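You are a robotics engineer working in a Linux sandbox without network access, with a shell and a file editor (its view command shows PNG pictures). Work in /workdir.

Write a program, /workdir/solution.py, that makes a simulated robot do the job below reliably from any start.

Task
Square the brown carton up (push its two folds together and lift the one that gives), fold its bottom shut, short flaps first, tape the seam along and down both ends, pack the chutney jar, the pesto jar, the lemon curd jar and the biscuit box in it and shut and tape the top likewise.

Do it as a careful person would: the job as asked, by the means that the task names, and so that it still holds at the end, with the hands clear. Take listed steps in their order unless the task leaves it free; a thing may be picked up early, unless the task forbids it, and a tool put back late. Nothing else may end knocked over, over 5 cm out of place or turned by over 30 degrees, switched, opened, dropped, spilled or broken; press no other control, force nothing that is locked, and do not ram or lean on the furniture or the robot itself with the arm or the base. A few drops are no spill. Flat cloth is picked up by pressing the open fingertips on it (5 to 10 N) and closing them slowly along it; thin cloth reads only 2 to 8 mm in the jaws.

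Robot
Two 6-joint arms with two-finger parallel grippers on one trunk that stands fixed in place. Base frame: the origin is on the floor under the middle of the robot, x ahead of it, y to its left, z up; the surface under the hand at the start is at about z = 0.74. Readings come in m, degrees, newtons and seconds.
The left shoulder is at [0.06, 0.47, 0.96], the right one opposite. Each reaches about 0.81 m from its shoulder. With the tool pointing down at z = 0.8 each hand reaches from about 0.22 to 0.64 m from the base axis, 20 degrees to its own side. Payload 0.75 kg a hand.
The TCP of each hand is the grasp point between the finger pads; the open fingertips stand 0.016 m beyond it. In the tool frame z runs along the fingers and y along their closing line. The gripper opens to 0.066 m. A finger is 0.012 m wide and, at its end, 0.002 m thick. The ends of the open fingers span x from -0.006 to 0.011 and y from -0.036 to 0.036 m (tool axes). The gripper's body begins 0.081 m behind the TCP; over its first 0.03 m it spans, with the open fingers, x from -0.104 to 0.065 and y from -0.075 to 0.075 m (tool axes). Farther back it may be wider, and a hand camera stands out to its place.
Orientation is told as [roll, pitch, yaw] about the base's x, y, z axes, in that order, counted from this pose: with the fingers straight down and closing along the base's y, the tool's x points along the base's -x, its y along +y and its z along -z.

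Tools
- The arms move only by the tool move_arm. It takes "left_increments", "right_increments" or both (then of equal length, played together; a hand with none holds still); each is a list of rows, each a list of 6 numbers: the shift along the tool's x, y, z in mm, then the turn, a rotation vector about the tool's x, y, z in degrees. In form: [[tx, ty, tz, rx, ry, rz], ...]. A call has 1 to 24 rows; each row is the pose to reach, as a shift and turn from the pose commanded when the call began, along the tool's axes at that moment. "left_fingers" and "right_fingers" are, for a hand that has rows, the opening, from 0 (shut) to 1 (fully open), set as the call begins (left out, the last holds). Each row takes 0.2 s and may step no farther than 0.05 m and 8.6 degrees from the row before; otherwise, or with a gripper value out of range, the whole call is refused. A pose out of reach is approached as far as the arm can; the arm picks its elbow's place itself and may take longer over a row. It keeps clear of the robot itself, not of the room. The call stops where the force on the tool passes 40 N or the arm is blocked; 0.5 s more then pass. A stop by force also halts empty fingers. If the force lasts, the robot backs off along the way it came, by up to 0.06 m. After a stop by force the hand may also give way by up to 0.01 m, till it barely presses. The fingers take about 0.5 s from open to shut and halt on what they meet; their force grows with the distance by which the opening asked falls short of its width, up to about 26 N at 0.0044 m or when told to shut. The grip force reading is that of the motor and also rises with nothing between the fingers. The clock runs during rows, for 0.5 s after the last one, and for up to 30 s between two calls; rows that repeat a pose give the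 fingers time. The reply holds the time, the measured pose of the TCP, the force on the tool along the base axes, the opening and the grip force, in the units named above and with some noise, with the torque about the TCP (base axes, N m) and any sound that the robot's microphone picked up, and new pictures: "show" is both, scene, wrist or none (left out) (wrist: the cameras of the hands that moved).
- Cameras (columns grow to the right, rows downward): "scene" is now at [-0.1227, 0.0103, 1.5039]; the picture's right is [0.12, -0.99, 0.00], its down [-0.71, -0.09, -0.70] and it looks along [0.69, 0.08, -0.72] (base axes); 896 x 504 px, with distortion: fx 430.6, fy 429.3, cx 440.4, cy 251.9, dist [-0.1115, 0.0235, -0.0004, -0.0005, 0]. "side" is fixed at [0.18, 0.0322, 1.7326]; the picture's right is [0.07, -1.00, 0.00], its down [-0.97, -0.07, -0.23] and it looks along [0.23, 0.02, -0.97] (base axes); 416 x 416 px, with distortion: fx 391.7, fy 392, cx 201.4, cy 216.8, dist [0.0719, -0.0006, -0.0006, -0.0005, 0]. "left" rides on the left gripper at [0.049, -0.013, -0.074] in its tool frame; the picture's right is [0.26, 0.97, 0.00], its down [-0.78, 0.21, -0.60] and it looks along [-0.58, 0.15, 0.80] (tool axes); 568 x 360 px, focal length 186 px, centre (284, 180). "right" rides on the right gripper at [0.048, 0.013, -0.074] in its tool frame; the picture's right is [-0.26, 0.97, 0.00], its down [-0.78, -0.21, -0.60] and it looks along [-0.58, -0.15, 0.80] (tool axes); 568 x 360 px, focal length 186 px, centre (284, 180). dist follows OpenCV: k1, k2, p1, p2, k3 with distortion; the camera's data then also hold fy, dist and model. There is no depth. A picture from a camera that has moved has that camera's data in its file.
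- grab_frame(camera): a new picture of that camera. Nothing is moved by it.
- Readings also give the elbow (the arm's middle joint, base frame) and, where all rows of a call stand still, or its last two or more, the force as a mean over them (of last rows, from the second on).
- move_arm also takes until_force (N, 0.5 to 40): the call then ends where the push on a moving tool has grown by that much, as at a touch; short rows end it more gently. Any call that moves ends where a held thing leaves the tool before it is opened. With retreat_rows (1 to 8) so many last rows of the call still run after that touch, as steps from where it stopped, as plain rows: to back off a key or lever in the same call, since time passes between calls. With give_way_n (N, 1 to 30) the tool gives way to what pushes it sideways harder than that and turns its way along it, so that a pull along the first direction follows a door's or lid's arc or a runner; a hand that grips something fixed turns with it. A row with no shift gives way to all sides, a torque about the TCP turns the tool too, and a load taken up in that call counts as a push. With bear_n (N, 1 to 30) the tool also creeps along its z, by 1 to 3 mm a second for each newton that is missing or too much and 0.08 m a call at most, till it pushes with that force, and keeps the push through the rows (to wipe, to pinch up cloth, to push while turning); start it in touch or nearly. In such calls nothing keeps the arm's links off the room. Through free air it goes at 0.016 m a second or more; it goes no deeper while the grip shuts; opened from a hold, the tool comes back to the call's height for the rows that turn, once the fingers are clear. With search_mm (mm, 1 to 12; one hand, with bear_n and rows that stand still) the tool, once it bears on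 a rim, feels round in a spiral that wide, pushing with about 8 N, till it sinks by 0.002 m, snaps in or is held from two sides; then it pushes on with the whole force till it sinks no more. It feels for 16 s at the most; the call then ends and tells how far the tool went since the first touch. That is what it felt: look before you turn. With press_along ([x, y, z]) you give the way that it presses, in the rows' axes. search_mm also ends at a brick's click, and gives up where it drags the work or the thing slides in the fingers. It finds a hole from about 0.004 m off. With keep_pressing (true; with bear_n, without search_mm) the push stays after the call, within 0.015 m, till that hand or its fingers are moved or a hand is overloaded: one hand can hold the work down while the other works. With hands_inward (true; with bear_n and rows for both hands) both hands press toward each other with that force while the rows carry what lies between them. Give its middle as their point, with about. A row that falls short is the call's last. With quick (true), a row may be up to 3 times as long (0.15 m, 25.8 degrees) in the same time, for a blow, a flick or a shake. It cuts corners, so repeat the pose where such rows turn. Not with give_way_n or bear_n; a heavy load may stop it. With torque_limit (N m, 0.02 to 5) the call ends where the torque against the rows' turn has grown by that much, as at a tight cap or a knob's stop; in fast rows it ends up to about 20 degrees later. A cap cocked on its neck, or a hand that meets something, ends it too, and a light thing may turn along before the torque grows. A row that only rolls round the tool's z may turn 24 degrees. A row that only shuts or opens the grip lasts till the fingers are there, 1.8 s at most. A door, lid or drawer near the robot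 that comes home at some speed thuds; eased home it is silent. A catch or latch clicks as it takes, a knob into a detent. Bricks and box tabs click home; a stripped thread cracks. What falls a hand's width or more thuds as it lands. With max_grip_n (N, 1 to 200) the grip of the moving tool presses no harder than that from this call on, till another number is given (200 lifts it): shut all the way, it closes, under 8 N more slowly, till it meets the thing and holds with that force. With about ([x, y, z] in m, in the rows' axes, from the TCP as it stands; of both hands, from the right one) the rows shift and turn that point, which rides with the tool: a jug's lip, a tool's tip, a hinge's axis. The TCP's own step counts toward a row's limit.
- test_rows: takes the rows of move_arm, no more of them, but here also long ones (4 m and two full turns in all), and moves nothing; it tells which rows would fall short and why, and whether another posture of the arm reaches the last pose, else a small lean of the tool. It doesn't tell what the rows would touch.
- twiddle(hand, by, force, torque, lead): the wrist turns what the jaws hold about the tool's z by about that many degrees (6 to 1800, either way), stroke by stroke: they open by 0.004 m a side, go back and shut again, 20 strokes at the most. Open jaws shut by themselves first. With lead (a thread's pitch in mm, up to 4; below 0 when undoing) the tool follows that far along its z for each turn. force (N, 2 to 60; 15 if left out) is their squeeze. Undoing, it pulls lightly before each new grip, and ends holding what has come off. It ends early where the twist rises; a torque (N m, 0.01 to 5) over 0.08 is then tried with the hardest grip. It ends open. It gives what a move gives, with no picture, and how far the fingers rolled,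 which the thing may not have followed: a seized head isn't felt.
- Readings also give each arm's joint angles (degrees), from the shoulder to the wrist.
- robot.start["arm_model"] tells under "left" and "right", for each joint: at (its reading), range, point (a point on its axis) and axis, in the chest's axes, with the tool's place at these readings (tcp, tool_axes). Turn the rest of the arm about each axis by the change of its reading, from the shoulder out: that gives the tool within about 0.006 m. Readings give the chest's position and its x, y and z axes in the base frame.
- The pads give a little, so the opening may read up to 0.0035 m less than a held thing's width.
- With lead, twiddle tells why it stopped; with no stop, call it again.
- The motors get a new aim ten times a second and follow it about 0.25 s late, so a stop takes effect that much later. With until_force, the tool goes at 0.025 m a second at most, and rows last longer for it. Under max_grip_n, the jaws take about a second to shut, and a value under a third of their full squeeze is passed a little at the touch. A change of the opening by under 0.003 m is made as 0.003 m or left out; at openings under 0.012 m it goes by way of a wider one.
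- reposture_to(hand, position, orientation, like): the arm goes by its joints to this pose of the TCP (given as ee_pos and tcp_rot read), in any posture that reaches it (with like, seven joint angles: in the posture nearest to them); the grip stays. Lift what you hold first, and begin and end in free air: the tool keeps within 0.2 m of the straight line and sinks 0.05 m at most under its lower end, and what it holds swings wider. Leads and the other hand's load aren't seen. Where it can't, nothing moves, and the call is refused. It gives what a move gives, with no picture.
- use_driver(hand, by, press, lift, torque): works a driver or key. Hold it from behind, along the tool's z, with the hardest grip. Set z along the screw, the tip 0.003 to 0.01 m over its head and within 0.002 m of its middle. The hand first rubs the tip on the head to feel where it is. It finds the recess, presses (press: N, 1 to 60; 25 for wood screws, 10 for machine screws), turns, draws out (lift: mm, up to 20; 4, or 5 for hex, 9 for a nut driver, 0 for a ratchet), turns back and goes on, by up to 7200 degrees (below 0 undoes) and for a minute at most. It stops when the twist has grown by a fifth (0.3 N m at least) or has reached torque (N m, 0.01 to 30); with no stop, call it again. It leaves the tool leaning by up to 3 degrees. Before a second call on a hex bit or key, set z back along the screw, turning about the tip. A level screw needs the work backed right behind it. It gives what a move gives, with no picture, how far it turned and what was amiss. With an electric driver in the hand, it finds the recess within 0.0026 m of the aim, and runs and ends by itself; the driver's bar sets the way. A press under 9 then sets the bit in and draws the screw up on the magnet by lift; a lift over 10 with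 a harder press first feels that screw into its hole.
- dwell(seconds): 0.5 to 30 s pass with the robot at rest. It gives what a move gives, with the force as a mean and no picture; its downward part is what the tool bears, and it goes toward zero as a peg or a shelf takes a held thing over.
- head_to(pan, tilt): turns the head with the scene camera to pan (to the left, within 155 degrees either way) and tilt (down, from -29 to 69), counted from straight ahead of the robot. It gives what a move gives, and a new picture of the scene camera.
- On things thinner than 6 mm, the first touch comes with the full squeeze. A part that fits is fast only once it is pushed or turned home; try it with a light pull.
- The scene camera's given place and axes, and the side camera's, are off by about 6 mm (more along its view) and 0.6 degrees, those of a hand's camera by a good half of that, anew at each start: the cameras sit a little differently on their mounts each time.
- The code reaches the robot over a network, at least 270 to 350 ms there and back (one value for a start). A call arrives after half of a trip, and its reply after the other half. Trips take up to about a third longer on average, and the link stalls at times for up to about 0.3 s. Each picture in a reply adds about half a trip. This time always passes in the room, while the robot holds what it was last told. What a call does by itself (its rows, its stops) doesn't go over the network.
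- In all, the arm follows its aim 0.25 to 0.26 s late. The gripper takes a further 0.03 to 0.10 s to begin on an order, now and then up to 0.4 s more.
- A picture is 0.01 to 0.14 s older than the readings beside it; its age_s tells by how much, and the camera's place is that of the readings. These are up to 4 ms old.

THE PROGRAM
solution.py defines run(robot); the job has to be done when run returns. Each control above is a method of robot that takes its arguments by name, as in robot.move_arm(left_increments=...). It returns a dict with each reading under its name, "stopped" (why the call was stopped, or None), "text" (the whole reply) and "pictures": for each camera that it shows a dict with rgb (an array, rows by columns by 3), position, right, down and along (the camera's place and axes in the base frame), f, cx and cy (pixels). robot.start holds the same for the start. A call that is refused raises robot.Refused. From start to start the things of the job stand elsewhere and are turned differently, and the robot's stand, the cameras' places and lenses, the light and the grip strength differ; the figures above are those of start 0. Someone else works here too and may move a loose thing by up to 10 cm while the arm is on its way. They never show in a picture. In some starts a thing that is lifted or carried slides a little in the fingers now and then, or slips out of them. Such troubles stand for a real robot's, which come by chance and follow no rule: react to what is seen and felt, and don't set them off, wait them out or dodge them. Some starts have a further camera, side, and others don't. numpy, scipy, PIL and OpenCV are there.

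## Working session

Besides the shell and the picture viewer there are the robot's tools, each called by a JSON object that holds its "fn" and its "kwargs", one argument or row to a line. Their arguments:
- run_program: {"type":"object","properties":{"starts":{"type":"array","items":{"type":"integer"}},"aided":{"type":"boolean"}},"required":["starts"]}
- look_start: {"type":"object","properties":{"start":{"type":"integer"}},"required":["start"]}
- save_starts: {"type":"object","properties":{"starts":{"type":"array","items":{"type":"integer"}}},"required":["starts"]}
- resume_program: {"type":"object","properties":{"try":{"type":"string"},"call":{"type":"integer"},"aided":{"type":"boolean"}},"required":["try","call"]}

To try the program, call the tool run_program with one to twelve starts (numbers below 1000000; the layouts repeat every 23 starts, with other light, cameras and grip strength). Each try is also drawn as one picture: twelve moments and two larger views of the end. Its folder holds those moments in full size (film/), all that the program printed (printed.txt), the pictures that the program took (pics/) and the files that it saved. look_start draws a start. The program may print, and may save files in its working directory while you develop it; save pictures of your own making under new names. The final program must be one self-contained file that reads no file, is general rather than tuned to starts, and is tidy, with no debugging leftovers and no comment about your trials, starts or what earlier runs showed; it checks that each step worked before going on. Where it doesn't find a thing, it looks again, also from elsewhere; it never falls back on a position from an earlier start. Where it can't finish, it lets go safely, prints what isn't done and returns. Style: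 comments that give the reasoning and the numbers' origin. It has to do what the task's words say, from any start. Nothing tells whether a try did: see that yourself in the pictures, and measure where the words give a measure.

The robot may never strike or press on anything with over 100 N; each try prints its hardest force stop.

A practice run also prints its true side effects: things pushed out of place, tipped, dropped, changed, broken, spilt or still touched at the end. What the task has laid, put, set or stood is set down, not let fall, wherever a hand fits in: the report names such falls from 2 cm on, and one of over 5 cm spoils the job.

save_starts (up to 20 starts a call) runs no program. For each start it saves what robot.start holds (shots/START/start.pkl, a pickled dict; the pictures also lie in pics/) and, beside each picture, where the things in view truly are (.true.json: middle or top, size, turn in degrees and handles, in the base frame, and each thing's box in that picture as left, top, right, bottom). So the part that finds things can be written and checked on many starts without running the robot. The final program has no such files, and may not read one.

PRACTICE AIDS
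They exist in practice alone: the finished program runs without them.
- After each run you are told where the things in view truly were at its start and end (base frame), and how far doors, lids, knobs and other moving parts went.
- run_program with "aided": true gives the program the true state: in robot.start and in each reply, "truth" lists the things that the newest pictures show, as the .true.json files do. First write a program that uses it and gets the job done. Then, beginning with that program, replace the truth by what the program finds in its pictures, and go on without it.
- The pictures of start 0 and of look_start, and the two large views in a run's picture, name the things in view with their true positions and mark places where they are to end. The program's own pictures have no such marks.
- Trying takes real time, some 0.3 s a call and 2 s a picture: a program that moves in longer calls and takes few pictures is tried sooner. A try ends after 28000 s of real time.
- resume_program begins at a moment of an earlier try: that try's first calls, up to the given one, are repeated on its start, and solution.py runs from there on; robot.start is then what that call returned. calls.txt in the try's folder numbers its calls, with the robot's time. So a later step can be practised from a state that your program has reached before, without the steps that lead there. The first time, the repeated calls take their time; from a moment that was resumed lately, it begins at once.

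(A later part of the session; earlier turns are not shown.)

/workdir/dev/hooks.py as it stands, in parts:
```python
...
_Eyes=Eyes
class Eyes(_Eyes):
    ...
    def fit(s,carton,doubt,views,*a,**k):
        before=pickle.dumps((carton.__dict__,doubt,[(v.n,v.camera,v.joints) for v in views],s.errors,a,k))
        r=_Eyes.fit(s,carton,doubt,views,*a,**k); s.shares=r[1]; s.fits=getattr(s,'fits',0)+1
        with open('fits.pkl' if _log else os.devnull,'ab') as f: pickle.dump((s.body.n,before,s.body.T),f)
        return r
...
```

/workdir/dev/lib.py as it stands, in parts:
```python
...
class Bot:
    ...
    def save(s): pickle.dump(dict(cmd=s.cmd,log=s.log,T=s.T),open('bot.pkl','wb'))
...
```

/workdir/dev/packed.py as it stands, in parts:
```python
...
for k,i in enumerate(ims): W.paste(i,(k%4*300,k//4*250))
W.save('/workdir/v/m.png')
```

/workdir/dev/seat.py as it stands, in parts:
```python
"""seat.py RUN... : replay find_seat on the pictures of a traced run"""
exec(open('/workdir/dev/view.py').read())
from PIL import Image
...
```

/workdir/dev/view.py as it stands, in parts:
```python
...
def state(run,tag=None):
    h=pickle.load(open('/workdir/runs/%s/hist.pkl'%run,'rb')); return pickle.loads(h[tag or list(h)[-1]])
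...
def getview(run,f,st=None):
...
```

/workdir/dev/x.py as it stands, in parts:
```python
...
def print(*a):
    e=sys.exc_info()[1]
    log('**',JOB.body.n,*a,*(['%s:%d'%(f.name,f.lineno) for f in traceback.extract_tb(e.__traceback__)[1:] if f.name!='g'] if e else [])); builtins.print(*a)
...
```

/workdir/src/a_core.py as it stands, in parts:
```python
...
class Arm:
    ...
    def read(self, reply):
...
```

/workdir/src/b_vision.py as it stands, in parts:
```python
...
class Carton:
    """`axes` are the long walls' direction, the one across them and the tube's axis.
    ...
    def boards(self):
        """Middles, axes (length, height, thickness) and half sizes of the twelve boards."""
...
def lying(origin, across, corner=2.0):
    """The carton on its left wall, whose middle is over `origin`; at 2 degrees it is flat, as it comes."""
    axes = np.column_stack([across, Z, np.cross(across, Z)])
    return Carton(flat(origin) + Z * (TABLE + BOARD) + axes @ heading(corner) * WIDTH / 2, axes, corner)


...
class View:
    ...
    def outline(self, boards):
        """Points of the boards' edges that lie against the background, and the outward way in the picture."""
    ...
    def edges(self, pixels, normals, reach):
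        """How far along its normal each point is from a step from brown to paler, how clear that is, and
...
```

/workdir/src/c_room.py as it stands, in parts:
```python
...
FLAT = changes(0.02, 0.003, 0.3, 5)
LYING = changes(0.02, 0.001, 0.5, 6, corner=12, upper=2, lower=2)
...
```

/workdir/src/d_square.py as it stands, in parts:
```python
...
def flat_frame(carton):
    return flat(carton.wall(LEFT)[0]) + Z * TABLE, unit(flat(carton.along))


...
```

View /workdir/runs/152_start287/film.png

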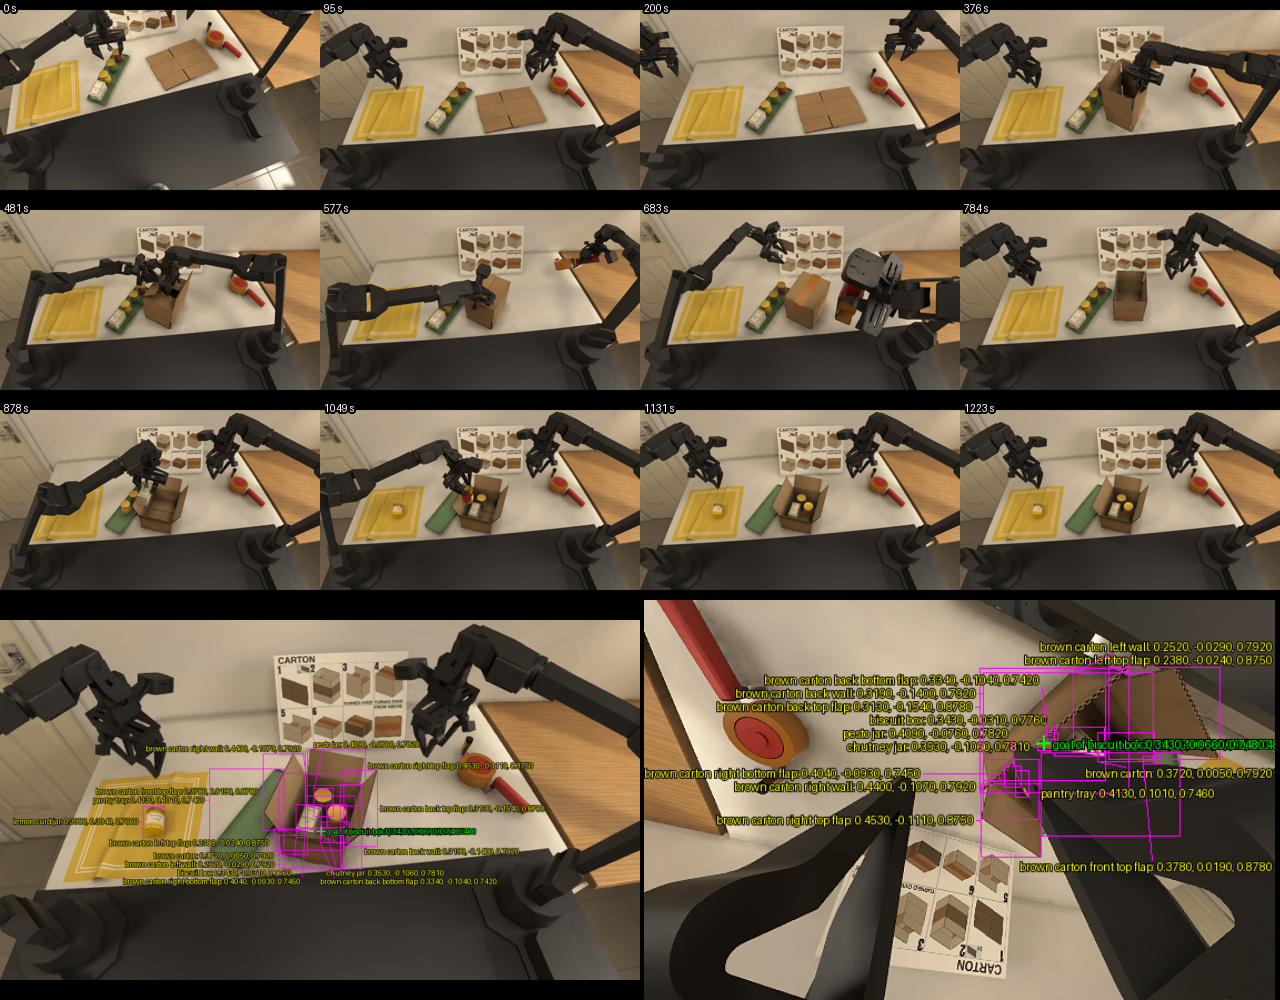

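```bash
cd /workdir; W=210 N=70 ./L 153
```

```text
---- 153_start282
== get_ready call 0 t 0
#9 drag_flat:1202 sh(99) E (504 -150 745) yaw -82 tilt 90 c2 u(0 0 0 0)
#13 drag_flat:1208 sh(97) E (504 -150 745) yaw -82 tilt 89 c2 u(0 0 0 0)
#26 drag_flat:1202 sh(88) E (384 -205 746) yaw -97 tilt 89 c2 u(0 0 0 0)
#27 calibrate:1040 sh(87) E (384 -205 745) yaw -96 tilt 89 c2 u(0 0 0 0)
== square_up call 69 t 142
#70 open_tube:1278 sh(88) T (384 -205 746) yaw -96 tilt 90 c2 u(0 0 0 -0) | d(-6 -3 -1) r(0 -0 -0) c-0 u(-1 -0 0 -1)
#72 drag_flat:1202 sh(88) T (384 -205 746) yaw -96 tilt 90 c2 u(0 0 0 -0) | d(-6 -3 -1) r(0 -0 -0) c0 u(0 -0 0 0)
#76 drag_flat:1208 sh(82) T (384 -205 746) yaw -96 tilt 90 c2 u(0 0 0 -0) | d(-11 0 1) r(0 -1 2) c0 u(0 -0 0 0)
#90 drag_flat:1202 sh(79) T (395 -195 746) yaw -93 tilt 90 c2 u(0 0 0 -0) | d(-5 -3 -2) r(0 -0 -1) c0 u(0 -0 0 0)
#97 pop_open:1244 sh(79) T (395 -195 746) yaw -93 tilt 90 c2 u(0 0 0 -0) | d(-16 -2 3) r(1 -1 0) c4 u(-1 -0 0 -1)
#100 open_tube:1278 sh(82) T (395 -195 746) yaw -93 tilt 90 c2 u(0 0 0 -0) | d(-15 -2 1) r(1 -1 0) c2 u(-2 -0 -0 -3)
#102 drag_flat:1202 sh(79) T (395 -195 746) yaw -93 tilt 90 c2 u(0 0 0 -0) | d(-5 -3 -1) r(0 -0 -1) c0 u(0 -0 0 0)
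#109 pop_open:1244 sh(78) T (395 -195 746) yaw -93 tilt 90 c2 u(0 0 0 -0) | d(-16 -2 3) r(1 -1 0) c4 u(-1 -0 0 -2)
#112 open_tube:1278 sh(82) T (395 -195 746) yaw -93 tilt 90 c2 u(0 0 0 -0) | d(-14 -2 1) r(1 -1 0) c2 u(-2 -0 -0 -3)
#114 drag_flat:1202 sh(77) T (395 -195 746) yaw -93 tilt 90 c2 u(0 0 0 -0) | d(-5 -3 -2) r(0 -0 -1) c0 u(0 -0 0 0)
#121 pop_open:1244 sh(76) T (395 -195 746) yaw -93 tilt 90 c2 u(0 0 0 -0) | d(-18 -1 4) r(1 -1 0) c5 u(-1 -0 0 -2)
#124 open_tube:1278 sh(83) T (395 -195 746) yaw -93 tilt 90 c2 u(0 0 0 -0) | d(-15 -2 1) r(1 -1 0) c3 u(-1 -0 -0 -4)
#126 drag_flat:1202 sh(79) T (395 -195 746) yaw -93 tilt 90 c2 u(0 0 0 -0) | d(-5 -3 -2) r(0 -0 -1) c0 u(0 -0 0 0)
#133 pop_open:1244 sh(79) T (395 -195 746) yaw -93 tilt 90 c2 u(0 0 0 -0) | d(-16 -2 3) r(1 -1 0) c4 u(-1 -0 0 -2)
#136 open_tube:1278 sh(82) T (395 -195 746) yaw -93 tilt 90 c2 u(0 0 0 -0) | d(-15 -2 1) r(1 -1 0) c2 u(-2 -0 -0 -3)
#138 drag_flat:1202 sh(79) T (395 -195 746) yaw -93 tilt 90 c2 u(0 0 0 -0) | d(-5 -3 -1) r(0 -0 -1) c0 u(0 -0 0 0)
#145 pop_open:1244 sh(77) T (395 -195 746) yaw -93 tilt 90 c2 u(0 0 0 -0) | d(-17 -2 3) r(1 -1 0) c4 u(-1 -0 0 -2)
#148 open_tube:1278 sh(82) T (395 -195 746) yaw -93 tilt 90 c2 u(0 0 0 -0) | d(-15 -2 1) r(1 -1 0) c2 u(-2 -0 -0 -3)
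#150 drag_flat:1202 sh(78) T (395 -195 746) yaw -93 tilt 90 c2 u(0 0 0 -0) | d(-5 -3 -2) r(0 -0 -0) c0 u(0 -0 0 0)
#157 pop_open:1244 sh(79) T (395 -195 746) yaw -93 tilt 90 c2 u(0 0 0 -0) | d(-16 -2 3) r(1 -1 0) c4 u(-1 -0 0 -1)
** 159 While squaring the carton up: the carton does not pop open. square_up:1457 open_tube:1291
== let_go call 159 t 309
** 165 NOT DONE squaring the carton up
== end call 165 t 322
#166 run:2622 end T (395 -195 746) yaw -93 tilt 90 c2 u(0 0 0 -0)
09:11
```

```bash
cd /workdir && cat dev/view.py | head -40; sed -n '/^class Eyes/,$p' src/b_vision.py; sed -n '/def locate/,/def relocate/p' src/c_room.py; ls runs/153_start282/pics | tr '\n' ' '
```

```text
"""exec'd: getview(run, file) with that run's calibration"""
exec(open('/workdir/dev/dry.py').read())
import json
_v=open('/workdir/dev/vis.py').read(); exec(_v[_v.index('def loadpic'):_v.index('def true_carton')]); exec(_v[_v.index('def draw'):_v.index('def campose')])
MOUNT={'left':(A(.049,-.013,-.074),np.column_stack([(.26,.97,0),(-.78,.21,-.6),(-.58,.15,.8)])),'right':(A(.048,.013,-.074),np.column_stack([(-.26,.97,0),(-.78,-.21,-.6),(-.58,-.15,.8)]))}
def state(run,tag=None):
    h=pickle.load(open('/workdir/runs/%s/hist.pkl'%run,'rb')); return pickle.loads(h[tag or list(h)[-1]])
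def picfile(run,n):
    d='/workdir/runs/'+run
    ns=[int(l.split()[0]) for l in open(d+'/calls.txt') if re.match(r'\s*\d+',l) and ('grab_frame' in l or 'head_to' in l)]
    fs=[f for f in sorted(glob.glob(d+'/pics/*.png'),key=lambda f:int(os.path.basename(f).split('_')[0])) if not os.path.basename(f).startswith('000')]
    return min(zip(ns[::-1],fs[::-1]),key=lambda p:abs(p[0]-n-.4))[1]
def getview(run,f,st=None):
    st=st or state(run)
    if isinstance(f,int): f=picfile(run,f)
    elif '/' not in f: f='/workdir/runs/%s/pics/%s.png'%(run,f)
    cam=f[:-4].split('_')[-1]; pic=loadpic(f); arm=None
    if cam!='scene':
        arm=Arm(cam); m,M=MOUNT[cam]; R=Rotation.from_matrix(np.column_stack([pic['right'],pic['down'],pic['along']])@np.linalg.inv(M)).as_matrix()
        arm.told=A(*pic['position'])-R@m,R; q=arm.postures(arm.told); arm.told_joints=q[0] if q else arm.postures(arm.within_reach(arm.told))[0]
        arm.offsets=st['errors'][cam][6:]; arm.pose=arm.corrected(arm.told,arm.told_joints,arm.offsets)
    v=View(pic,cam,arm); v.pose=v.corrected(st['errors'][cam]); return v
class Eyes:
    """The cameras, with what is known of their errors."""

    # Doubt in a mount (m, degrees; twice as much along the view) and in the joints' readings, as the robot's
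    # description gives it, and what calibration leaves over in a single picture.
    SCENE_DOUBT = vec(0.006, 0.006, 0.01, 0.6, 0.6, 0.6, 0, 0, 0, 0, 0, 0)
    HAND_DOUBT = vec(0.003, 0.003, 0.006, 0.35, 0.35, 0.35, 1.0, 0.5, 0.5, 2.5, 1.5, 2.5)
    SLACK = np.repeat((0.001, 0.2, 0), (3, 3, 6))

    def __init__(self, body):
        self.body = body
        self.errors = {camera: np.zeros(12) for camera in ("scene", "left", "right")}

    def look(self, camera="scene"):
        picture = self.body.call("grab_frame", camera=camera)["pictures"][camera]
        view = View(picture, camera, getattr(self.body, camera, None))
        view.pose = view.corrected(self.errors[camera])
        return view

    def fit(self, carton, doubt, views, reaches=(14, 10, 7, 5, 4, 3), learn=False):
        """Bring the carton's outline onto the edges in the pictures; with `learn`, the cameras' errors too.

        Returns the carton and, for each picture, the share of its unhidden outline that lies on an edge.
        """
        cameras = list(self.errors)
        scale = np.concatenate([doubt, self.SCENE_DOUBT * learn, *[self.HAND_DOUBT * learn] * 2,
                                *(self.SLACK * (1 if view.arm else 0.3) for view in views)])
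        state = np.zeros(len(scale))  # in units of the doubt, so that its own weight is 1
        for reach in reaches:
            now = state * scale
            boards = carton.changed(now[:15]).boards()
            nudged = {i: carton.changed(now[:15] + np.eye(15)[i] * doubt * 0.01).boards() for i in np.flatnonzero(doubt)}
            slopes, misses, weights, shares = [], [], [], []
            for index, view in enumerate(views):
                own, slack = 15 + 12 * cameras.index(view.camera), 51 + 12 * index
                errors = self.errors[view.camera] + now[own:own + 12] + now[slack:slack + 12]
                view.pose = view.corrected(errors)
                which, local, pixels, normals = view.outline(boards)
                points = board_points(boards, which, local)
                slope = np.zeros((len(points), len(scale)))
                for i, other in nudged.items():
                    slope[:, i] = ((view.project(board_points(other, which, local)) - pixels) * normals).sum(1) * 100
                for first, i in itertools.product((own, slack), range(12)):
                    if scale[first + i]:
                        pose = view.corrected(errors + np.eye(12)[i] * scale[first + i] * 0.01)
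                        slope[:, first + i] = ((view.project(points, pose) - pixels) * normals).sum(1) * 100
                miss, clear, hidden = view.edges(pixels, normals, reach)
                slopes.append(slope), misses.append(miss), weights.append(clear)
                shares.append(((clear > 0.3) & (abs(miss) < 1.5)).sum() / ((clear > 0.3) | ~hidden).sum().clip(30))
            slope, miss, clear = map(np.concatenate, (slopes, misses, weights))
            step = np.zeros(len(scale))
            for noise in reach / vec(1, 2, 4, 6):  # edges that disagree with the rest count less and less
                weighted = slope.T * clear / (noise ** 2 + (miss - slope @ step) ** 2) / 4
                step = np.linalg.solve(weighted @ slope + np.eye(len(scale)), weighted @ miss - state)
            state += step
        for index, camera in enumerate(cameras):
            self.errors[camera] = self.errors[camera] + (state * scale)[15 + 12 * index:27 + 12 * index]
        return carton.changed((state * scale)[:15]), np.array(shares)
    def locate(self, doubt, *hands, guess=None):
        """Find the carton near where it should be; failing that, farther off, and then with all cameras."""
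        guess = guess or self.carton
        views = [self.eyes.look(camera) for camera in ("scene", *(arm.name for arm in hands))]
        carton, shares = self.eyes.fit(guess, doubt, views)
        for more in ((), [arm for arm in self.body.arms if arm.offsets.any() and arm not in hands]):
            if shares[0] < 0.75:
                views += [self.eyes.look(arm.name) for arm in more]
                other, others = self.eyes.fit(views[0].search(guess, 110, 50), doubt, views, WIDE)
                if others[0] > shares[0]:
                    carton, shares = other, others
        if shares[0] < 0.5:
            raise Failed("the carton does not look as it should")
        self.carton = carton
        return carton

    def relocate(self, *options):
000_left.json 000_left.png 000_right.json 000_right.png 000_scene.json 000_scene.png 000_side.json 000_side.png 003_scene.json 003_scene.png 005_scene.json 005_scene.png 006_scene.json 006_scene.png 007_scene.json 007_scene.png 008_scene.json 008_scene.png 009_scene.json 009_scene.png 014_scene.json 014_scene.png 030_scene.json 030_scene.png 031_scene.json 031_scene.png 032_scene.json 032_scene.png 034_left.json 034_left.png 037_left.json 037_left.png 040_left.json 040_left.png 042_left.json 042_left.png 046_left.json 046_left.png 049_left.json 049_left.png 052_left.json 052_left.png 058_right.json 058_right.png 062_right.json 062_right.png 065_right.json 065_right.png 068_right.json 068_right.png 070_right.json 070_right.png 073_right.json 073_right.png 077_right.json 077_right.png 079_scene.json 079_scene.png 083_scene.json 083_scene.png 084_scene.json 084_scene.png 085_scene.json 085_scene.png 086_scene.json 086_scene.png 088_scene.json 088_scene.png 092_scene.json 092_scene.png 108_scene.json 108_scene.png 110_scene.json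 110_scene.png 112_scene.json 112_scene.png 114_scene.json 114_scene.png 115_scene.json 115_scene.png 118_scene.json 118_scene.png 120_scene.json 120_scene.png 122_scene.json 122_scene.png 124_scene.json 124_scene.png 126_scene.json 126_scene.png 127_scene.json 127_scene.png 130_scene.json 130_scene.png 132_scene.json 132_scene.png 134_scene.json 134_scene.png 136_scene.json 136_scene.png 138_scene.json 138_scene.png 139_scene.json 139_scene.png 142_scene.json 142_scene.png 144_scene.json 144_scene.png 146_scene.json 146_scene.png 148_scene.json 148_scene.png 150_scene.json 150_scene.png 151_scene.json 151_scene.png 154_scene.json 154_scene.png 156_scene.json 156_scene.png 158_scene.json 158_scene.png 160_scene.json 160_scene.png 162_scene.json 162_scene.png 163_scene.json 163_scene.png 166_scene.json 166_scene.png 168_scene.json 168_scene.png 170_scene.json 170_scene.png 172_scene.json 172_scene.png 174_scene.json 174_scene.png 175_scene.json 175_scene.png 185_scene.json 185_scene.png 186_scene.json 186_scene.png 
```

```bash
cd /workdir && sed -n '1,/^class Eyes/p' src/b_vision.py
```

```text
# ----------------------------------------------------------------------------
# The carton: a parallelogram of four walls with a flap at either end of each.
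# ----------------------------------------------------------------------------
TABLE = 0.74
LENGTH, WIDTH, HEIGHT, FLAP, BOARD = 0.2, 0.15, 0.101, 0.074, 0.0035
NEAR, FAR, RIGHT, LEFT = range(4)  # the sides of the standing carton, as the robot sees them
SLOT = 0.003  # a flap is this much shorter than its wall at either end


class Carton:
    """`axes` are the long walls' direction, the one across them and the tube's axis.

    `corner` is the angle between the walls, 90 being square.  `upper` and `lower` hold the flaps'
    angles, by side: 0 in line with the wall, 90 shut.
    """

    def __init__(self, centre, axes, corner=90.0, upper=0.0, lower=0.0):
        self.centre, self.axes, self.corner = centre, axes, corner
        self.upper, self.lower = np.ones(4) * upper, np.ones(4) * lower
        self.along, self.side, self.up = axes.T

    def changed(self, by):
        """by: as changes() gives it.  A change of the corner leaves the left wall where it is."""
        axes, corner = spin(by[3:6]) @ self.axes, self.corner + by[6]
        centre = self.centre + by[:3] + axes @ (heading(corner) - heading(self.corner)) * WIDTH / 2
        return Carton(centre, axes, corner, self.upper + by[7:11], self.lower + by[11:])

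    def but(self, **parts):
        return Carton(**{name: getattr(self, name) for name in ("centre", "axes", "corner", "upper", "lower")} | parts)

    def carried(self, start, end):
        """The carton after the hand that holds it has gone from the pose `start` to the pose `end`."""
        change = end[1] @ start[1].T
        return self.but(centre=end[0] + change @ (self.centre - start[0]), axes=change @ self.axes)

    @property
    def mouth(self):
        """The middle between the upper short flaps' creases."""
        return self.centre + self.up * (HEIGHT / 2 - BOARD)

    @property
    def lid(self):
        """The middle of the shut upper flaps' outer face."""
        return self.centre + self.up * (HEIGHT + BOARD) / 2

    def wall(self, side):
        """Middle of the board, outward direction and half the length of a wall."""
        short = self.axes @ heading(self.corner)
        offset, outward, half = ((self.along * LENGTH / 2, np.cross(short, self.up), WIDTH / 2) if side < RIGHT
                                 else (short * WIDTH / 2, self.side, LENGTH / 2))
        sign = -1 if side % 2 else 1
        return self.centre + (offset + outward * BOARD / 2) * sign, outward * sign, half

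    def crease(self, side, end=1):
        """Middle of a flap's crease and the direction out of the box.  Short flaps fold one board lower."""
        middle, outward, _ = self.wall(side)
        return middle + self.up * end * (HEIGHT / 2 - BOARD * (side < RIGHT)), outward

    def boards(self):
        """Middles, axes (length, height, thickness) and half sizes of the twelve boards."""
        middles, axes, halves = [], [], []
        for side in range(4):
            middle, outward, half = self.wall(side)
            length = np.cross(self.up, outward)
            middles.append(middle)
            axes.append([length, self.up, outward])
            halves.append([half, HEIGHT / 2 - BOARD * (side < RIGHT), BOARD / 2])
            for end, angle in ((1, self.upper[side]), (-1, self.lower[side])):
                s, c = np.sin(np.radians(angle)), np.cos(np.radians(angle))
                flap = self.up * end * c - outward * s
                middles.append(middle + self.up * end * halves[side * 3][1] + flap * (FLAP / 2 + 0.001))
                axes.append([length, flap, outward * c + self.up * end * s])
                halves.append([half - SLOT, FLAP / 2, BOARD / 2])
        return np.array(middles), np.array(axes), np.array(halves)


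def lying(origin, across, corner=2.0):
    """The carton on its left wall, whose middle is over `origin`; at 2 degrees it is flat, as it comes."""
    axes = np.column_stack([across, Z, np.cross(across, Z)])
    return Carton(flat(origin) + Z * (TABLE + BOARD) + axes @ heading(corner) * WIDTH / 2, axes, corner)


def standing(place, along, shut=False):
    """The square carton on the edges of its lower flaps, or on its shut bottom."""
    height = TABLE + HEIGHT / 2 + (BOARD / 2 if shut else FLAP + 0.001)
    return Carton(flat(place) + Z * height, np.column_stack([along, np.cross(Z, along), Z]), lower=90.0 * shut)


def changes(shift=0.0, height=0.0, tilt=0.0, yaw=0.0, corner=0.0, upper=0.0, lower=0.0):
    """A carton's 15 freedoms (m and degrees), as a change or as how far each is in doubt."""
    return np.r_[np.ones(2) * shift, height, tilt, tilt, yaw, corner, np.ones(4) * upper, np.ones(4) * lower]


def board_points(boards, which, local):
    middles, axes, halves = boards
    return middles[which] + np.einsum("nij,ni->nj", axes[which], local * halves[which])


def first_hit(boards, eye, rays):
    """In lengths of each ray, where it first meets a board; infinite if nowhere."""
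    middles, axes, halves = boards
    start = np.einsum("bij,bj->bi", axes, eye - middles)
    slope = np.einsum("bij,nj->nbi", axes, rays) + 1e-12
    ends = (-halves - start) / slope, (halves - start) / slope
    enter, leave = np.minimum(*ends).max(2), np.maximum(*ends).min(2)
    return np.where((enter < leave) & (enter > 0), enter, np.inf).min(1)


# ----------------------------------------------------------------------------
# Pictures.
# ----------------------------------------------------------------------------
class View:
    """One picture, with its camera's pose: `axes` has the picture's right, down and along as columns."""

    def __init__(self, picture, camera, arm=None):
        self.camera, self.arm, self.joints = camera, arm, arm and arm.told_joints
        rgb = cv2.GaussianBlur(np.asarray(picture["rgb"], np.float32), (0, 0), 0.7)
        # Table and walls are nearly white: scaled to a grey of 180, they take out cast and exposure.
        blue = rgb[..., 2]
        pale = rgb[(blue > max(0.65 * np.percentile(blue, 95), 70)) & (rgb[..., 0] < 1.9 * blue)]
        gain = 180 / (np.median(pale, 0) if len(pale) > 3000 else np.float32((185, 172, 152)))
        self.rgb, self.glare = rgb * gain, min(225, 245 * gain[1])  # green above `glare` is too bright to have a colour
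        self.focus = vec(picture["f"], picture.get("fy", picture["f"]))
        self.middle = vec(picture["cx"], picture["cy"]) - 0.5
        self.lens = vec(*picture.get("dist", [0] * 5))
        axes = np.column_stack([picture["right"], picture["down"], picture["along"]])
        self.told = self.pose = vec(*picture["position"]), Rotation.from_matrix(axes).as_matrix()

    def corrected(self, errors):
        """The camera's pose, given the shift and turn of its mount and then its arm's joint offsets."""
        eye, axes = self.arm.corrected(self.told, self.joints, errors[6:]) if self.arm else self.told
        return eye + axes @ errors[:3], axes @ spin(errors[3:6])

    def project(self, points, pose=None):
        eye, axes = pose or self.pose
        local = (np.atleast_2d(points) - eye) @ axes
        x, y = np.clip(local[:, :2] / np.maximum(local[:, 2:], 1e-3), -2, 2).T
        k1, k2, p1, p2, k3 = self.lens
        r = x * x + y * y
        radial = 1 + r * (k1 + r * (k2 + r * k3))
        return np.column_stack([x * radial + 2 * p1 * x * y + p2 * (r + 2 * x * x),
                                y * radial + 2 * p2 * x * y + p1 * (r + 2 * y * y)]) * self.focus + self.middle

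    def rays(self, pixels):
        plain = (np.reshape(pixels, (-1, 1, 2)) - self.middle) / self.focus
        plain = cv2.undistortPoints(plain, np.eye(3), self.lens).reshape(-1, 2)
        return np.column_stack([plain, np.ones(len(plain))]) @ self.pose[1].T

    def at_height(self, pixels, z):
        eye, rays = self.pose[0], self.rays(pixels)
        return eye + rays * (z - eye[2]) / rays[:, 2:]

    def sample(self, image, pixels):
        """Values of `image` at an array of pixels; not a number outside the picture."""
        maps = np.asarray(pixels, np.float32)
        return cv2.remap(image, maps[..., 0], maps[..., 1], cv2.INTER_LINEAR, borderValue=(np.nan,) * 3)

    def strip(self, start, along, across, length):
        """Logarithms of the colours on a flat strip 140 mm wide, at 1 mm a pixel."""
        rows, columns = np.mgrid[0:round(length * 1000), -70:71][..., None] / 1000
        points = start + rows * along + columns * across
        return np.log(np.nan_to_num(self.sample(self.rgb, self.project(points.reshape(-1, 3)).reshape(len(rows), -1, 2))) + 6)

    def outline(self, boards):
        """Points of the boards' edges that lie against the background, and the outward way in the picture."""
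        middles, axes, halves = boards
        which, local, tangent, outward = [], [], [], []
        for board in range(len(middles)):
            for run, across in ((0, 1), (1, 0)):
                count = int(halves[board, run] / 0.003)
                for sign in (1, -1):
                    points = np.zeros((count, 3))
                    points[:, run], points[:, across] = (np.arange(count) + 0.5) / count * 2 - 1, sign
                    which += [board] * count
                    local.append(points)
                    tangent += [axes[board, run]] * count
                    outward += [axes[board, across] * sign] * count
        which, local, tangent, outward = np.array(which), np.vstack(local), np.array(tangent), np.array(outward)
        eye = self.pose[0]
        away = np.cross(tangent, board_points(boards, which, local) - eye)
        away *= (np.sign((away * outward).sum(1)) / np.linalg.norm(away, axis=1))[:, None]
        local[:, 2] = np.sign((away * axes[which, 2]).sum(1))  # of a board's two faces, the one that shows outermost
        points = board_points(boards, which, local)
        pixels = self.project(points)
        run = self.project(points + tangent * 0.001) - pixels
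        normals = run[:, ::-1] * (1, -1) / (np.linalg.norm(run, axis=1, keepdims=True) + 1e-9)
        normals *= np.sign(((self.project(points + away * 0.001) - pixels) * normals).sum(1))[:, None]
        depth = (points - eye) @ self.pose[1][:, 2]
        keep = (depth > 0.03) & (pixels > 3).all(1) & (pixels < np.array(self.rgb.shape[1::-1]) - 4).all(1)
        for beyond in (0.5, 2.5, 5):
            rays = points + away * (depth * beyond / self.focus[0])[:, None] - eye
            keep[keep] = np.isinf(first_hit(boards, eye, rays[keep]))
        return which[keep], local[keep], pixels[keep], normals[keep]

    def edges(self, pixels, normals, reach):
        """How far along its normal each point is from a step from brown to paler, how clear that is, and
        whether something black is at the point.

        The step is sought in the blue channel, in which card and table differ most.  It needs brown on
        its inner side, which leaves out the black robot.
        """
        if not len(pixels):
            return np.zeros(0), np.zeros(0), np.zeros(0, bool)
        steps = np.arange(-reach - 6, reach + 7)
        lines = pixels[:, None] + normals[:, None] * steps[:, None]
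        aside = normals[:, None, ::-1] * (1, -1)
        red, _, blue = np.moveaxis(sum(self.sample(self.rgb, lines + aside * k) for k in (-1, 0, 1)) / 3, 2, 0)
        tint = np.log((red + 6) / (blue + 6))

        def shifted(values, by):
            return values[:, 6 + by:values.shape[1] - 6 + by]

        rise = shifted(blue, 1) - shifted(blue, -1)
        brown = np.fmax.reduce([shifted(tint, k) for k in (-2, -3, -4, -6)])
        paler = np.clip((brown - shifted(tint, 3) - 0.12) / 0.15, 0, 1) * (brown > 0.25)
        clear = np.nan_to_num(np.clip(rise / (shifted(blue, 2) + 10) / 0.25, 0, 1) * paler)
        rise = np.nan_to_num(rise)
        peak = (rise >= np.roll(rise, 1, 1)) & (rise > np.roll(rise, -1, 1))
        peak[:, [0, -1]] = False
        best = np.argmax(clear * peak * np.exp(-(steps[6:-6] / reach) ** 2), 1)
        rows = np.arange(len(best))
        before, here, after = (rise[rows, np.clip(best + k, 0, 2 * reach)] for k in (-1, 0, 1))
        fine = np.clip((before - after) / (2 * (before - 2 * here + after) - 1e-6), -0.5, 0.5)
        black = (red < 75) & (tint < 0.25)
        return best - reach + fine, (clear * peak)[rows, best], black[:, reach + 2:reach + 11].any(1)

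    def brown(self):
        """1 where the picture has the colour of card, -1 where not, 0 where the black robot may hide it."""
        red, green, blue = np.moveaxis(np.log(self.rgb + 6), 2, 0)
        tint = red - blue
        card = (tint > 0.27) & (tint < 0.9) & (red - green > 0.28 * tint) & (red - green < 0.6 * tint)
        return np.where(card, 1, np.where(self.rgb.max(2) < 75, 0, -1)).astype(np.float32)

    def silhouette(self, boards):
        mask = np.zeros(self.rgb.shape[:2], np.uint8)
        corners = np.array(list(itertools.product((-1, 1), repeat=3)))
        for board in range(len(boards[0])):
            pixels = self.project(board_points(boards, np.full(8, board), corners))
            cv2.fillConvexPoly(mask, cv2.convexHull(np.round(pixels).astype(np.int32)), 1)
        return mask

    def search(self, carton, span, swing):
        """The carton, moved by up to `span` pixels and `swing` degrees, where it covers the most brown."""
        brown, found = np.pad(self.brown(), span, constant_values=-1), []
        for yaw in np.arange(-swing, swing + 1, 5):
            guess = carton.changed(changes(yaw=yaw))
            for reach in (span, 8):  # the second round takes out what perspective has changed
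                mask = self.silhouette(guess.boards())
                x, y, w, h = cv2.boundingRect(mask)
                window = brown[y + span - reach:y + span + reach + h, x + span - reach:x + span + reach + w]
                cover = cv2.matchTemplate(window, mask[y:y + h, x:x + w].astype(np.float32), cv2.TM_CCORR)
                _, score, _, best = cv2.minMaxLoc(cover)
                there = self.at_height(self.project(guess.centre) + best - reach, guess.centre[2])[0]
                guess = guess.changed(changes(shift=(there - guess.centre)[:2]))
            found.append((score, guess))
        return max(found, key=lambda entry: entry[0])[1]


class Eyes:
```

```bash
cd /workdir && cat > /tmp/a.py <<'E'
exec(open('/workdir/dev/view.py').read())
from PIL import Image,ImageDraw
run='153_start282'; st=state(run); eyes=_Eyes(None); eyes.errors=st['errors']; c0=st['carton']
if not isinstance(c0,Carton): c0=Carton(*c0) if isinstance(c0,tuple) else c0
ims=[]
for f,doubt in (('120_scene',FLAT),('124_scene',LYING)):
    v=getview(run,f,st); c,sh=eyes.fit(lying(*flat_frame(c0)),doubt,[v]); print(f,c.centre,c.corner,sh)
    im=Image.open('/workdir/runs/%s/pics/%s.png'%(run,f)).convert('RGB'); x0,y0,S=410,235,3.2
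    im=im.crop((x0,y0,x0+200,y0+130)).resize((640,416),Image.BICUBIC); raw=im.copy(); d=ImageDraw.Draw(im)
    w,l,px,n=v.outline(c.boards()); m,cl,h=v.edges(px,n,3)
    for p,mm,k in zip(px,m,cl):
        q=(p+.5-(x0,y0))*S; d.ellipse((*(q-1.5),*(q+1.5)),fill='lime' if k>.3 and abs(mm)<1.5 else 'red')
    ims.append((raw,im))
W=Image.new('RGB',(1280,832))
for i,(a,b) in enumerate(ims): W.paste(a,(0,416*i)); W.paste(b,(640,416*i))
W.save('/workdir/v/m.png')
E
time python3 /tmp/a.py
```

```text
Traceback (most recent call last):
  File "/tmp/a.py", line 3, in <module>
    run='153_start282'; st=state(run); eyes=_Eyes(None); eyes.errors=st['errors']; c0=st['carton']
                                                                                      ~~^^^^^^^^^^
KeyError: 'carton'

real	0m0.697s
user	0m0.645s
sys	0m0.123s
```

View /workdir/v/m.png

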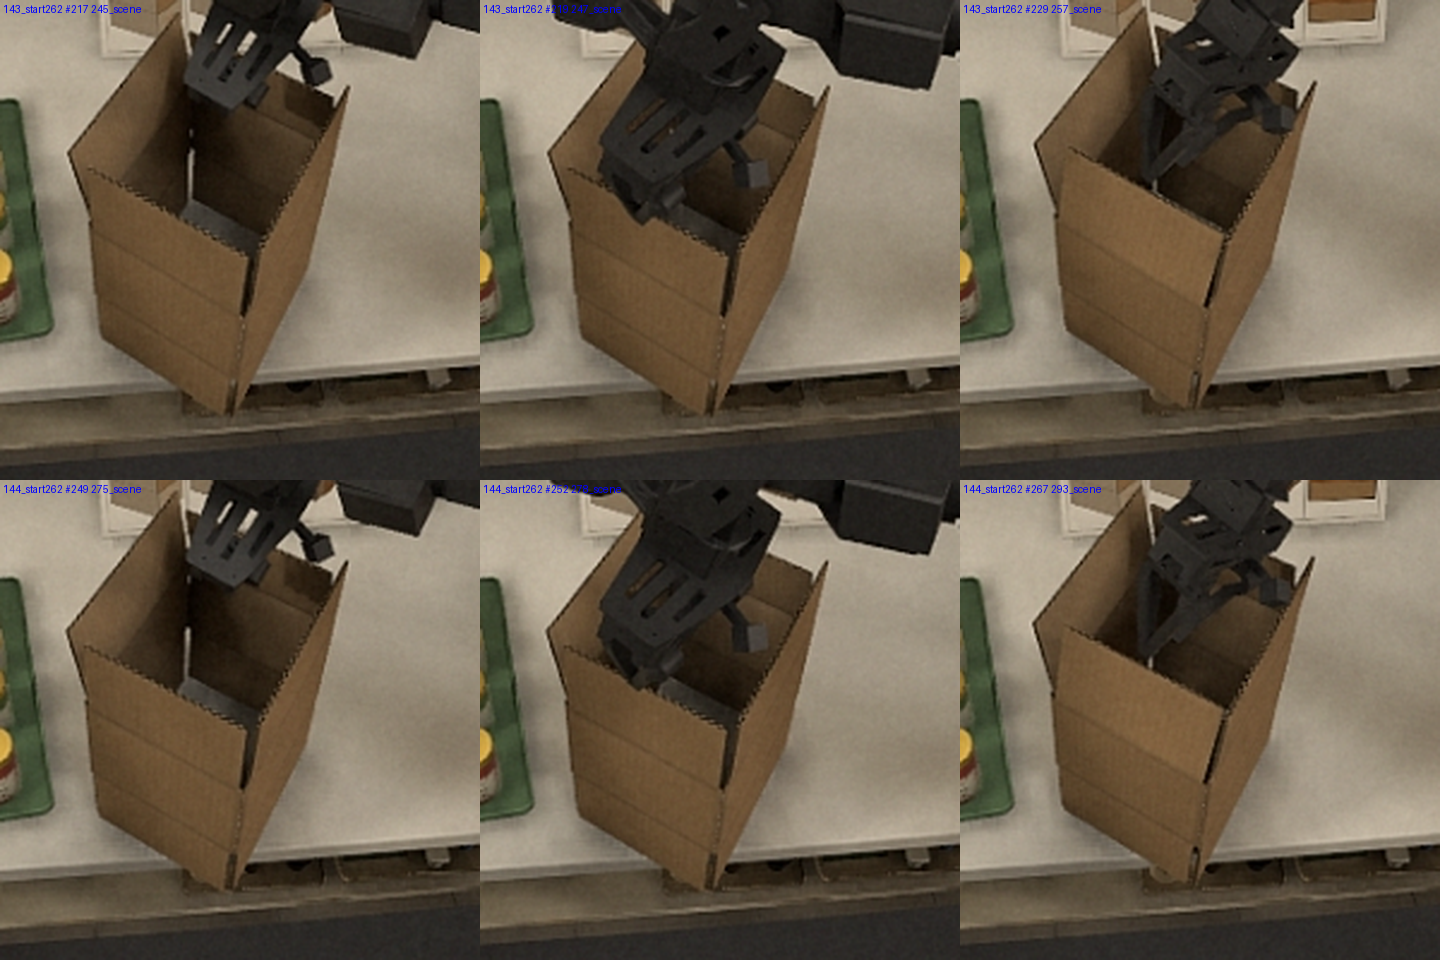

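```bash
cd /workdir && sed -i "s/c0=st\['carton'\]/c0=lying(vec(.396,-.120,0),heading(-93.5))/; s/('120_scene',FLAT),('124_scene',LYING)/('122_scene',FLAT),('127_scene',LYING)/" /tmp/a.py && python3 /tmp/a.py
```

```text
122_scene [ 0.389 -0.198  0.745] 2.0 [0.779]
127_scene [ 0.378 -0.196  0.75 ] 5.786719234219041 [0.753]
```

View /workdir/v/m.png

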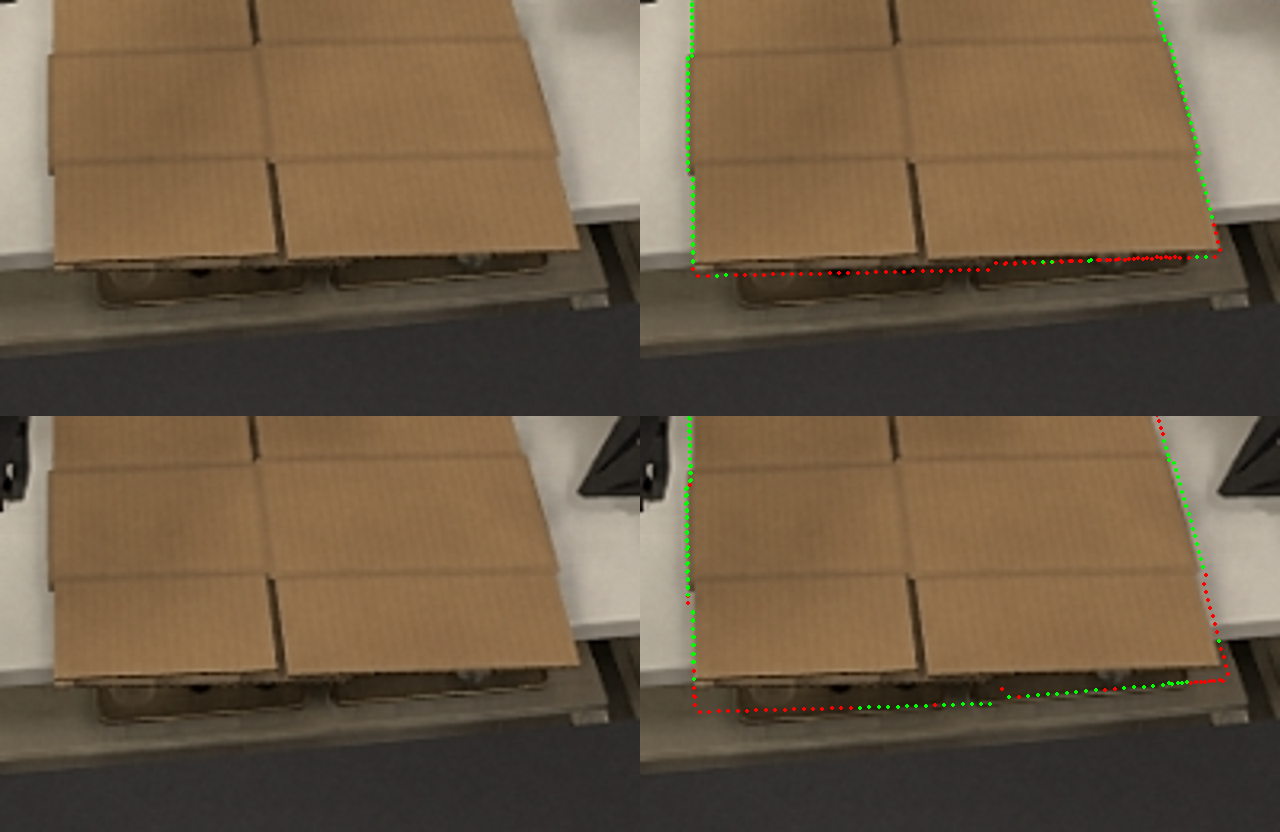

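```bash
cd /workdir && grep -n "edge\b" src/c_room.py src/b_vision2.py | head -20; sed -n '/^class Job/,/def seek/p' src/c_room.py; grep -n "fits\|FITS" dev/hooks.py; grep -ln "fits.pkl" dev/*.py; sed -n '/def mark/,/def peek/p' dev/hooks.py | head -40
```

```text
src/c_room.py:79:WIDE = 20, 14, 10, 7, 5, 4, 3  # how many pixels off an edge is sought, round by round, after a rough guess
src/c_room.py:88:        self.carton = self.edge = self.tray = self.gun = None
src/c_room.py:113:        self.edge = find_table_edge(self.eyes.look())
src/c_room.py:154:        table's edge and keeps `gap` from the tray.
src/c_room.py:156:        place = vec(max(x, self.edge + overhang), y, TABLE)
src/b_vision2.py:41:    """The middles of the lids: even discs of 24 mm radius, golden or glaring, with an edge all round."""
src/b_vision2.py:82:        for axis, size, edge in ((0, (30, 3), 36), (1, (3, 62), 19)):
src/b_vision2.py:84:            steps += [np.roll(line, sign * (edge - 7), axis) - np.roll(line, sign * edge, axis) for sign in (1, -1)]
src/b_vision2.py:110:# 1 with the roll up, as it is laid out, -1 with the roll down, 0 on edge.
src/b_vision2.py:146:def find_table_edge(view):
class Job:
    """The robot, and what it has seen."""

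    def __init__(self, robot):
        self.body = Body(robot)
        self.eyes = Eyes(self.body)
        self.carton = self.edge = self.tray = self.gun = None
        self.gun_home = None  # where the tape gun lay, till it is put back
        self.aloft = ()  # the arms that hold the carton off the table
        self.carried = None  # the thing to pack that is in the left hand
        self.packed = []
        self.passes = 0  # with the tape gun, over the seam that is in work

    def views(self, arm, spot):
        """Pictures to seek a thing in: the scene camera's, then a hand's from above round `spot`."""
        yield self.eyes.look()
        for swing in (0, -25, 25):
            out = turn(Z, swing) @ unit(flat(spot - arm.shoulder))
            self.body.travel({arm: tips_at(flat(spot) - out * 0.14 + Z * 0.97, leaning(out, 5))}, fingers={arm: 1})
            yield self.eyes.look(arm.name)

    def seek(self, name, finder, arm, spot):
66:        r=_Eyes.fit(s,carton,doubt,views,*a,**k); s.shares=r[1]; s.fits=getattr(s,'fits',0)+1
67:        with open('fits.pkl' if _log else os.devnull,'ab') as f: pickle.dump((s.body.n,before,s.body.T),f)
74:        s.eyes.fits=0
79:        b=s.body; o='#%d %s sh%s%s'%(b.n,where(),ii(s.eyes.shares,100),' x%d'%s.eyes.fits if s.eyes.fits>1 else '')
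dev/fit.py
dev/ft.py
dev/hooks.py
    def mark(s,tag):
        b=s.body; own={k:(v.__dict__ if isinstance(v,_Carton) else [t.__dict__ for t in v] if k=='packed' else None if k=='carried' else () if k=='aloft' else tuple(v) if isinstance(v,Gun) else v) for k,v in s.__dict__.items() if k not in('body','eyes','hist')}
        s.hist[tag]=pickle.dumps(dict(n=b.n,T=b.T,own=own,errors=s.eyes.errors,left=b.left.__dict__,right=b.right.__dict__))
        if _log: pickle.dump(s.hist,open('hist.pkl','wb'))
        log('== %s call %d t %.0f'%(tag,b.n,b.time))
    def restore(s,run,tag):
        b=s.body; s.hist=pickle.load(open(glob.glob('/workdir/runs/%s/hist.pkl'%run)[0],'rb')); st=pickle.loads(s.hist[tag])
        b.n=st['n']; b.T=st['T']; s.eyes.errors=st['errors']; s.__dict__.update(st['own'])
        if s.carton: s.carton=Carton(*[s.carton[k] for k in('centre','axes','corner','upper','lower')])
        s.packed=[Thing(t['top'],t['way']) for t in s.packed]
        s.gun,s.gun_home=[g and Gun(*(*g,1)[:3]) for g in(s.gun,s.gun_home)]
        for a in b.arms: a.__dict__.update(st[a.name])
_Carton=Carton
def dev(robot,steps,resume=None):
    """resume=(run, name of the step to begin with)"""
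    job=Job(robot); names=[s.__name__ for s in steps]; names=[n+"'"*names[:i].count(n) for i,n in enumerate(names)]
    if resume: job.restore(*resume)
    try:
        for name,step in list(zip(names,steps))[names.index(resume[1]) if resume else 0:]:
            job.mark(name); step(job)
        job.mark('end'); job.peek('end')
    except Exception as e:
        log('FAILED',job.body.n,repr(e),*['%s:%d'%(f.name,f.lineno) for f in traceback.extract_tb(e.__traceback__)[1:]]); job.peek('failed')
    job.body.call('head_to',pan=150,tilt=-25)
    return job

_take_gun=take_gun
def take_gun(job):
    global GUN_AXES,ROLLER
    GUN_AXES,ROLLER=seated(SEAT); _take_gun(job); b=job.body
    if b.T:
        b.call('grab_frame',camera='right'); b.call('grab_frame',camera='scene'); log('#%d gun'%(b.n-1),gun_truth(b)[-40:],'gap %.1f'%(b.right.gap*1000))
GUN_AXES,ROLLER=seated(SEAT)
_find_seat=find_seat
def find_seat(job,seat):
    global GUN_AXES,ROLLER
    b=job.body; r=_find_seat(job,seat)
    log('#%d seat %s dz %s'%(b.n,r and round(r,1),r and round((seat-r)*3.5)),gun_truth(b)[-40:] if b.T else '')
    if r: GUN_AXES,ROLLER=seated(r)
    return r
```

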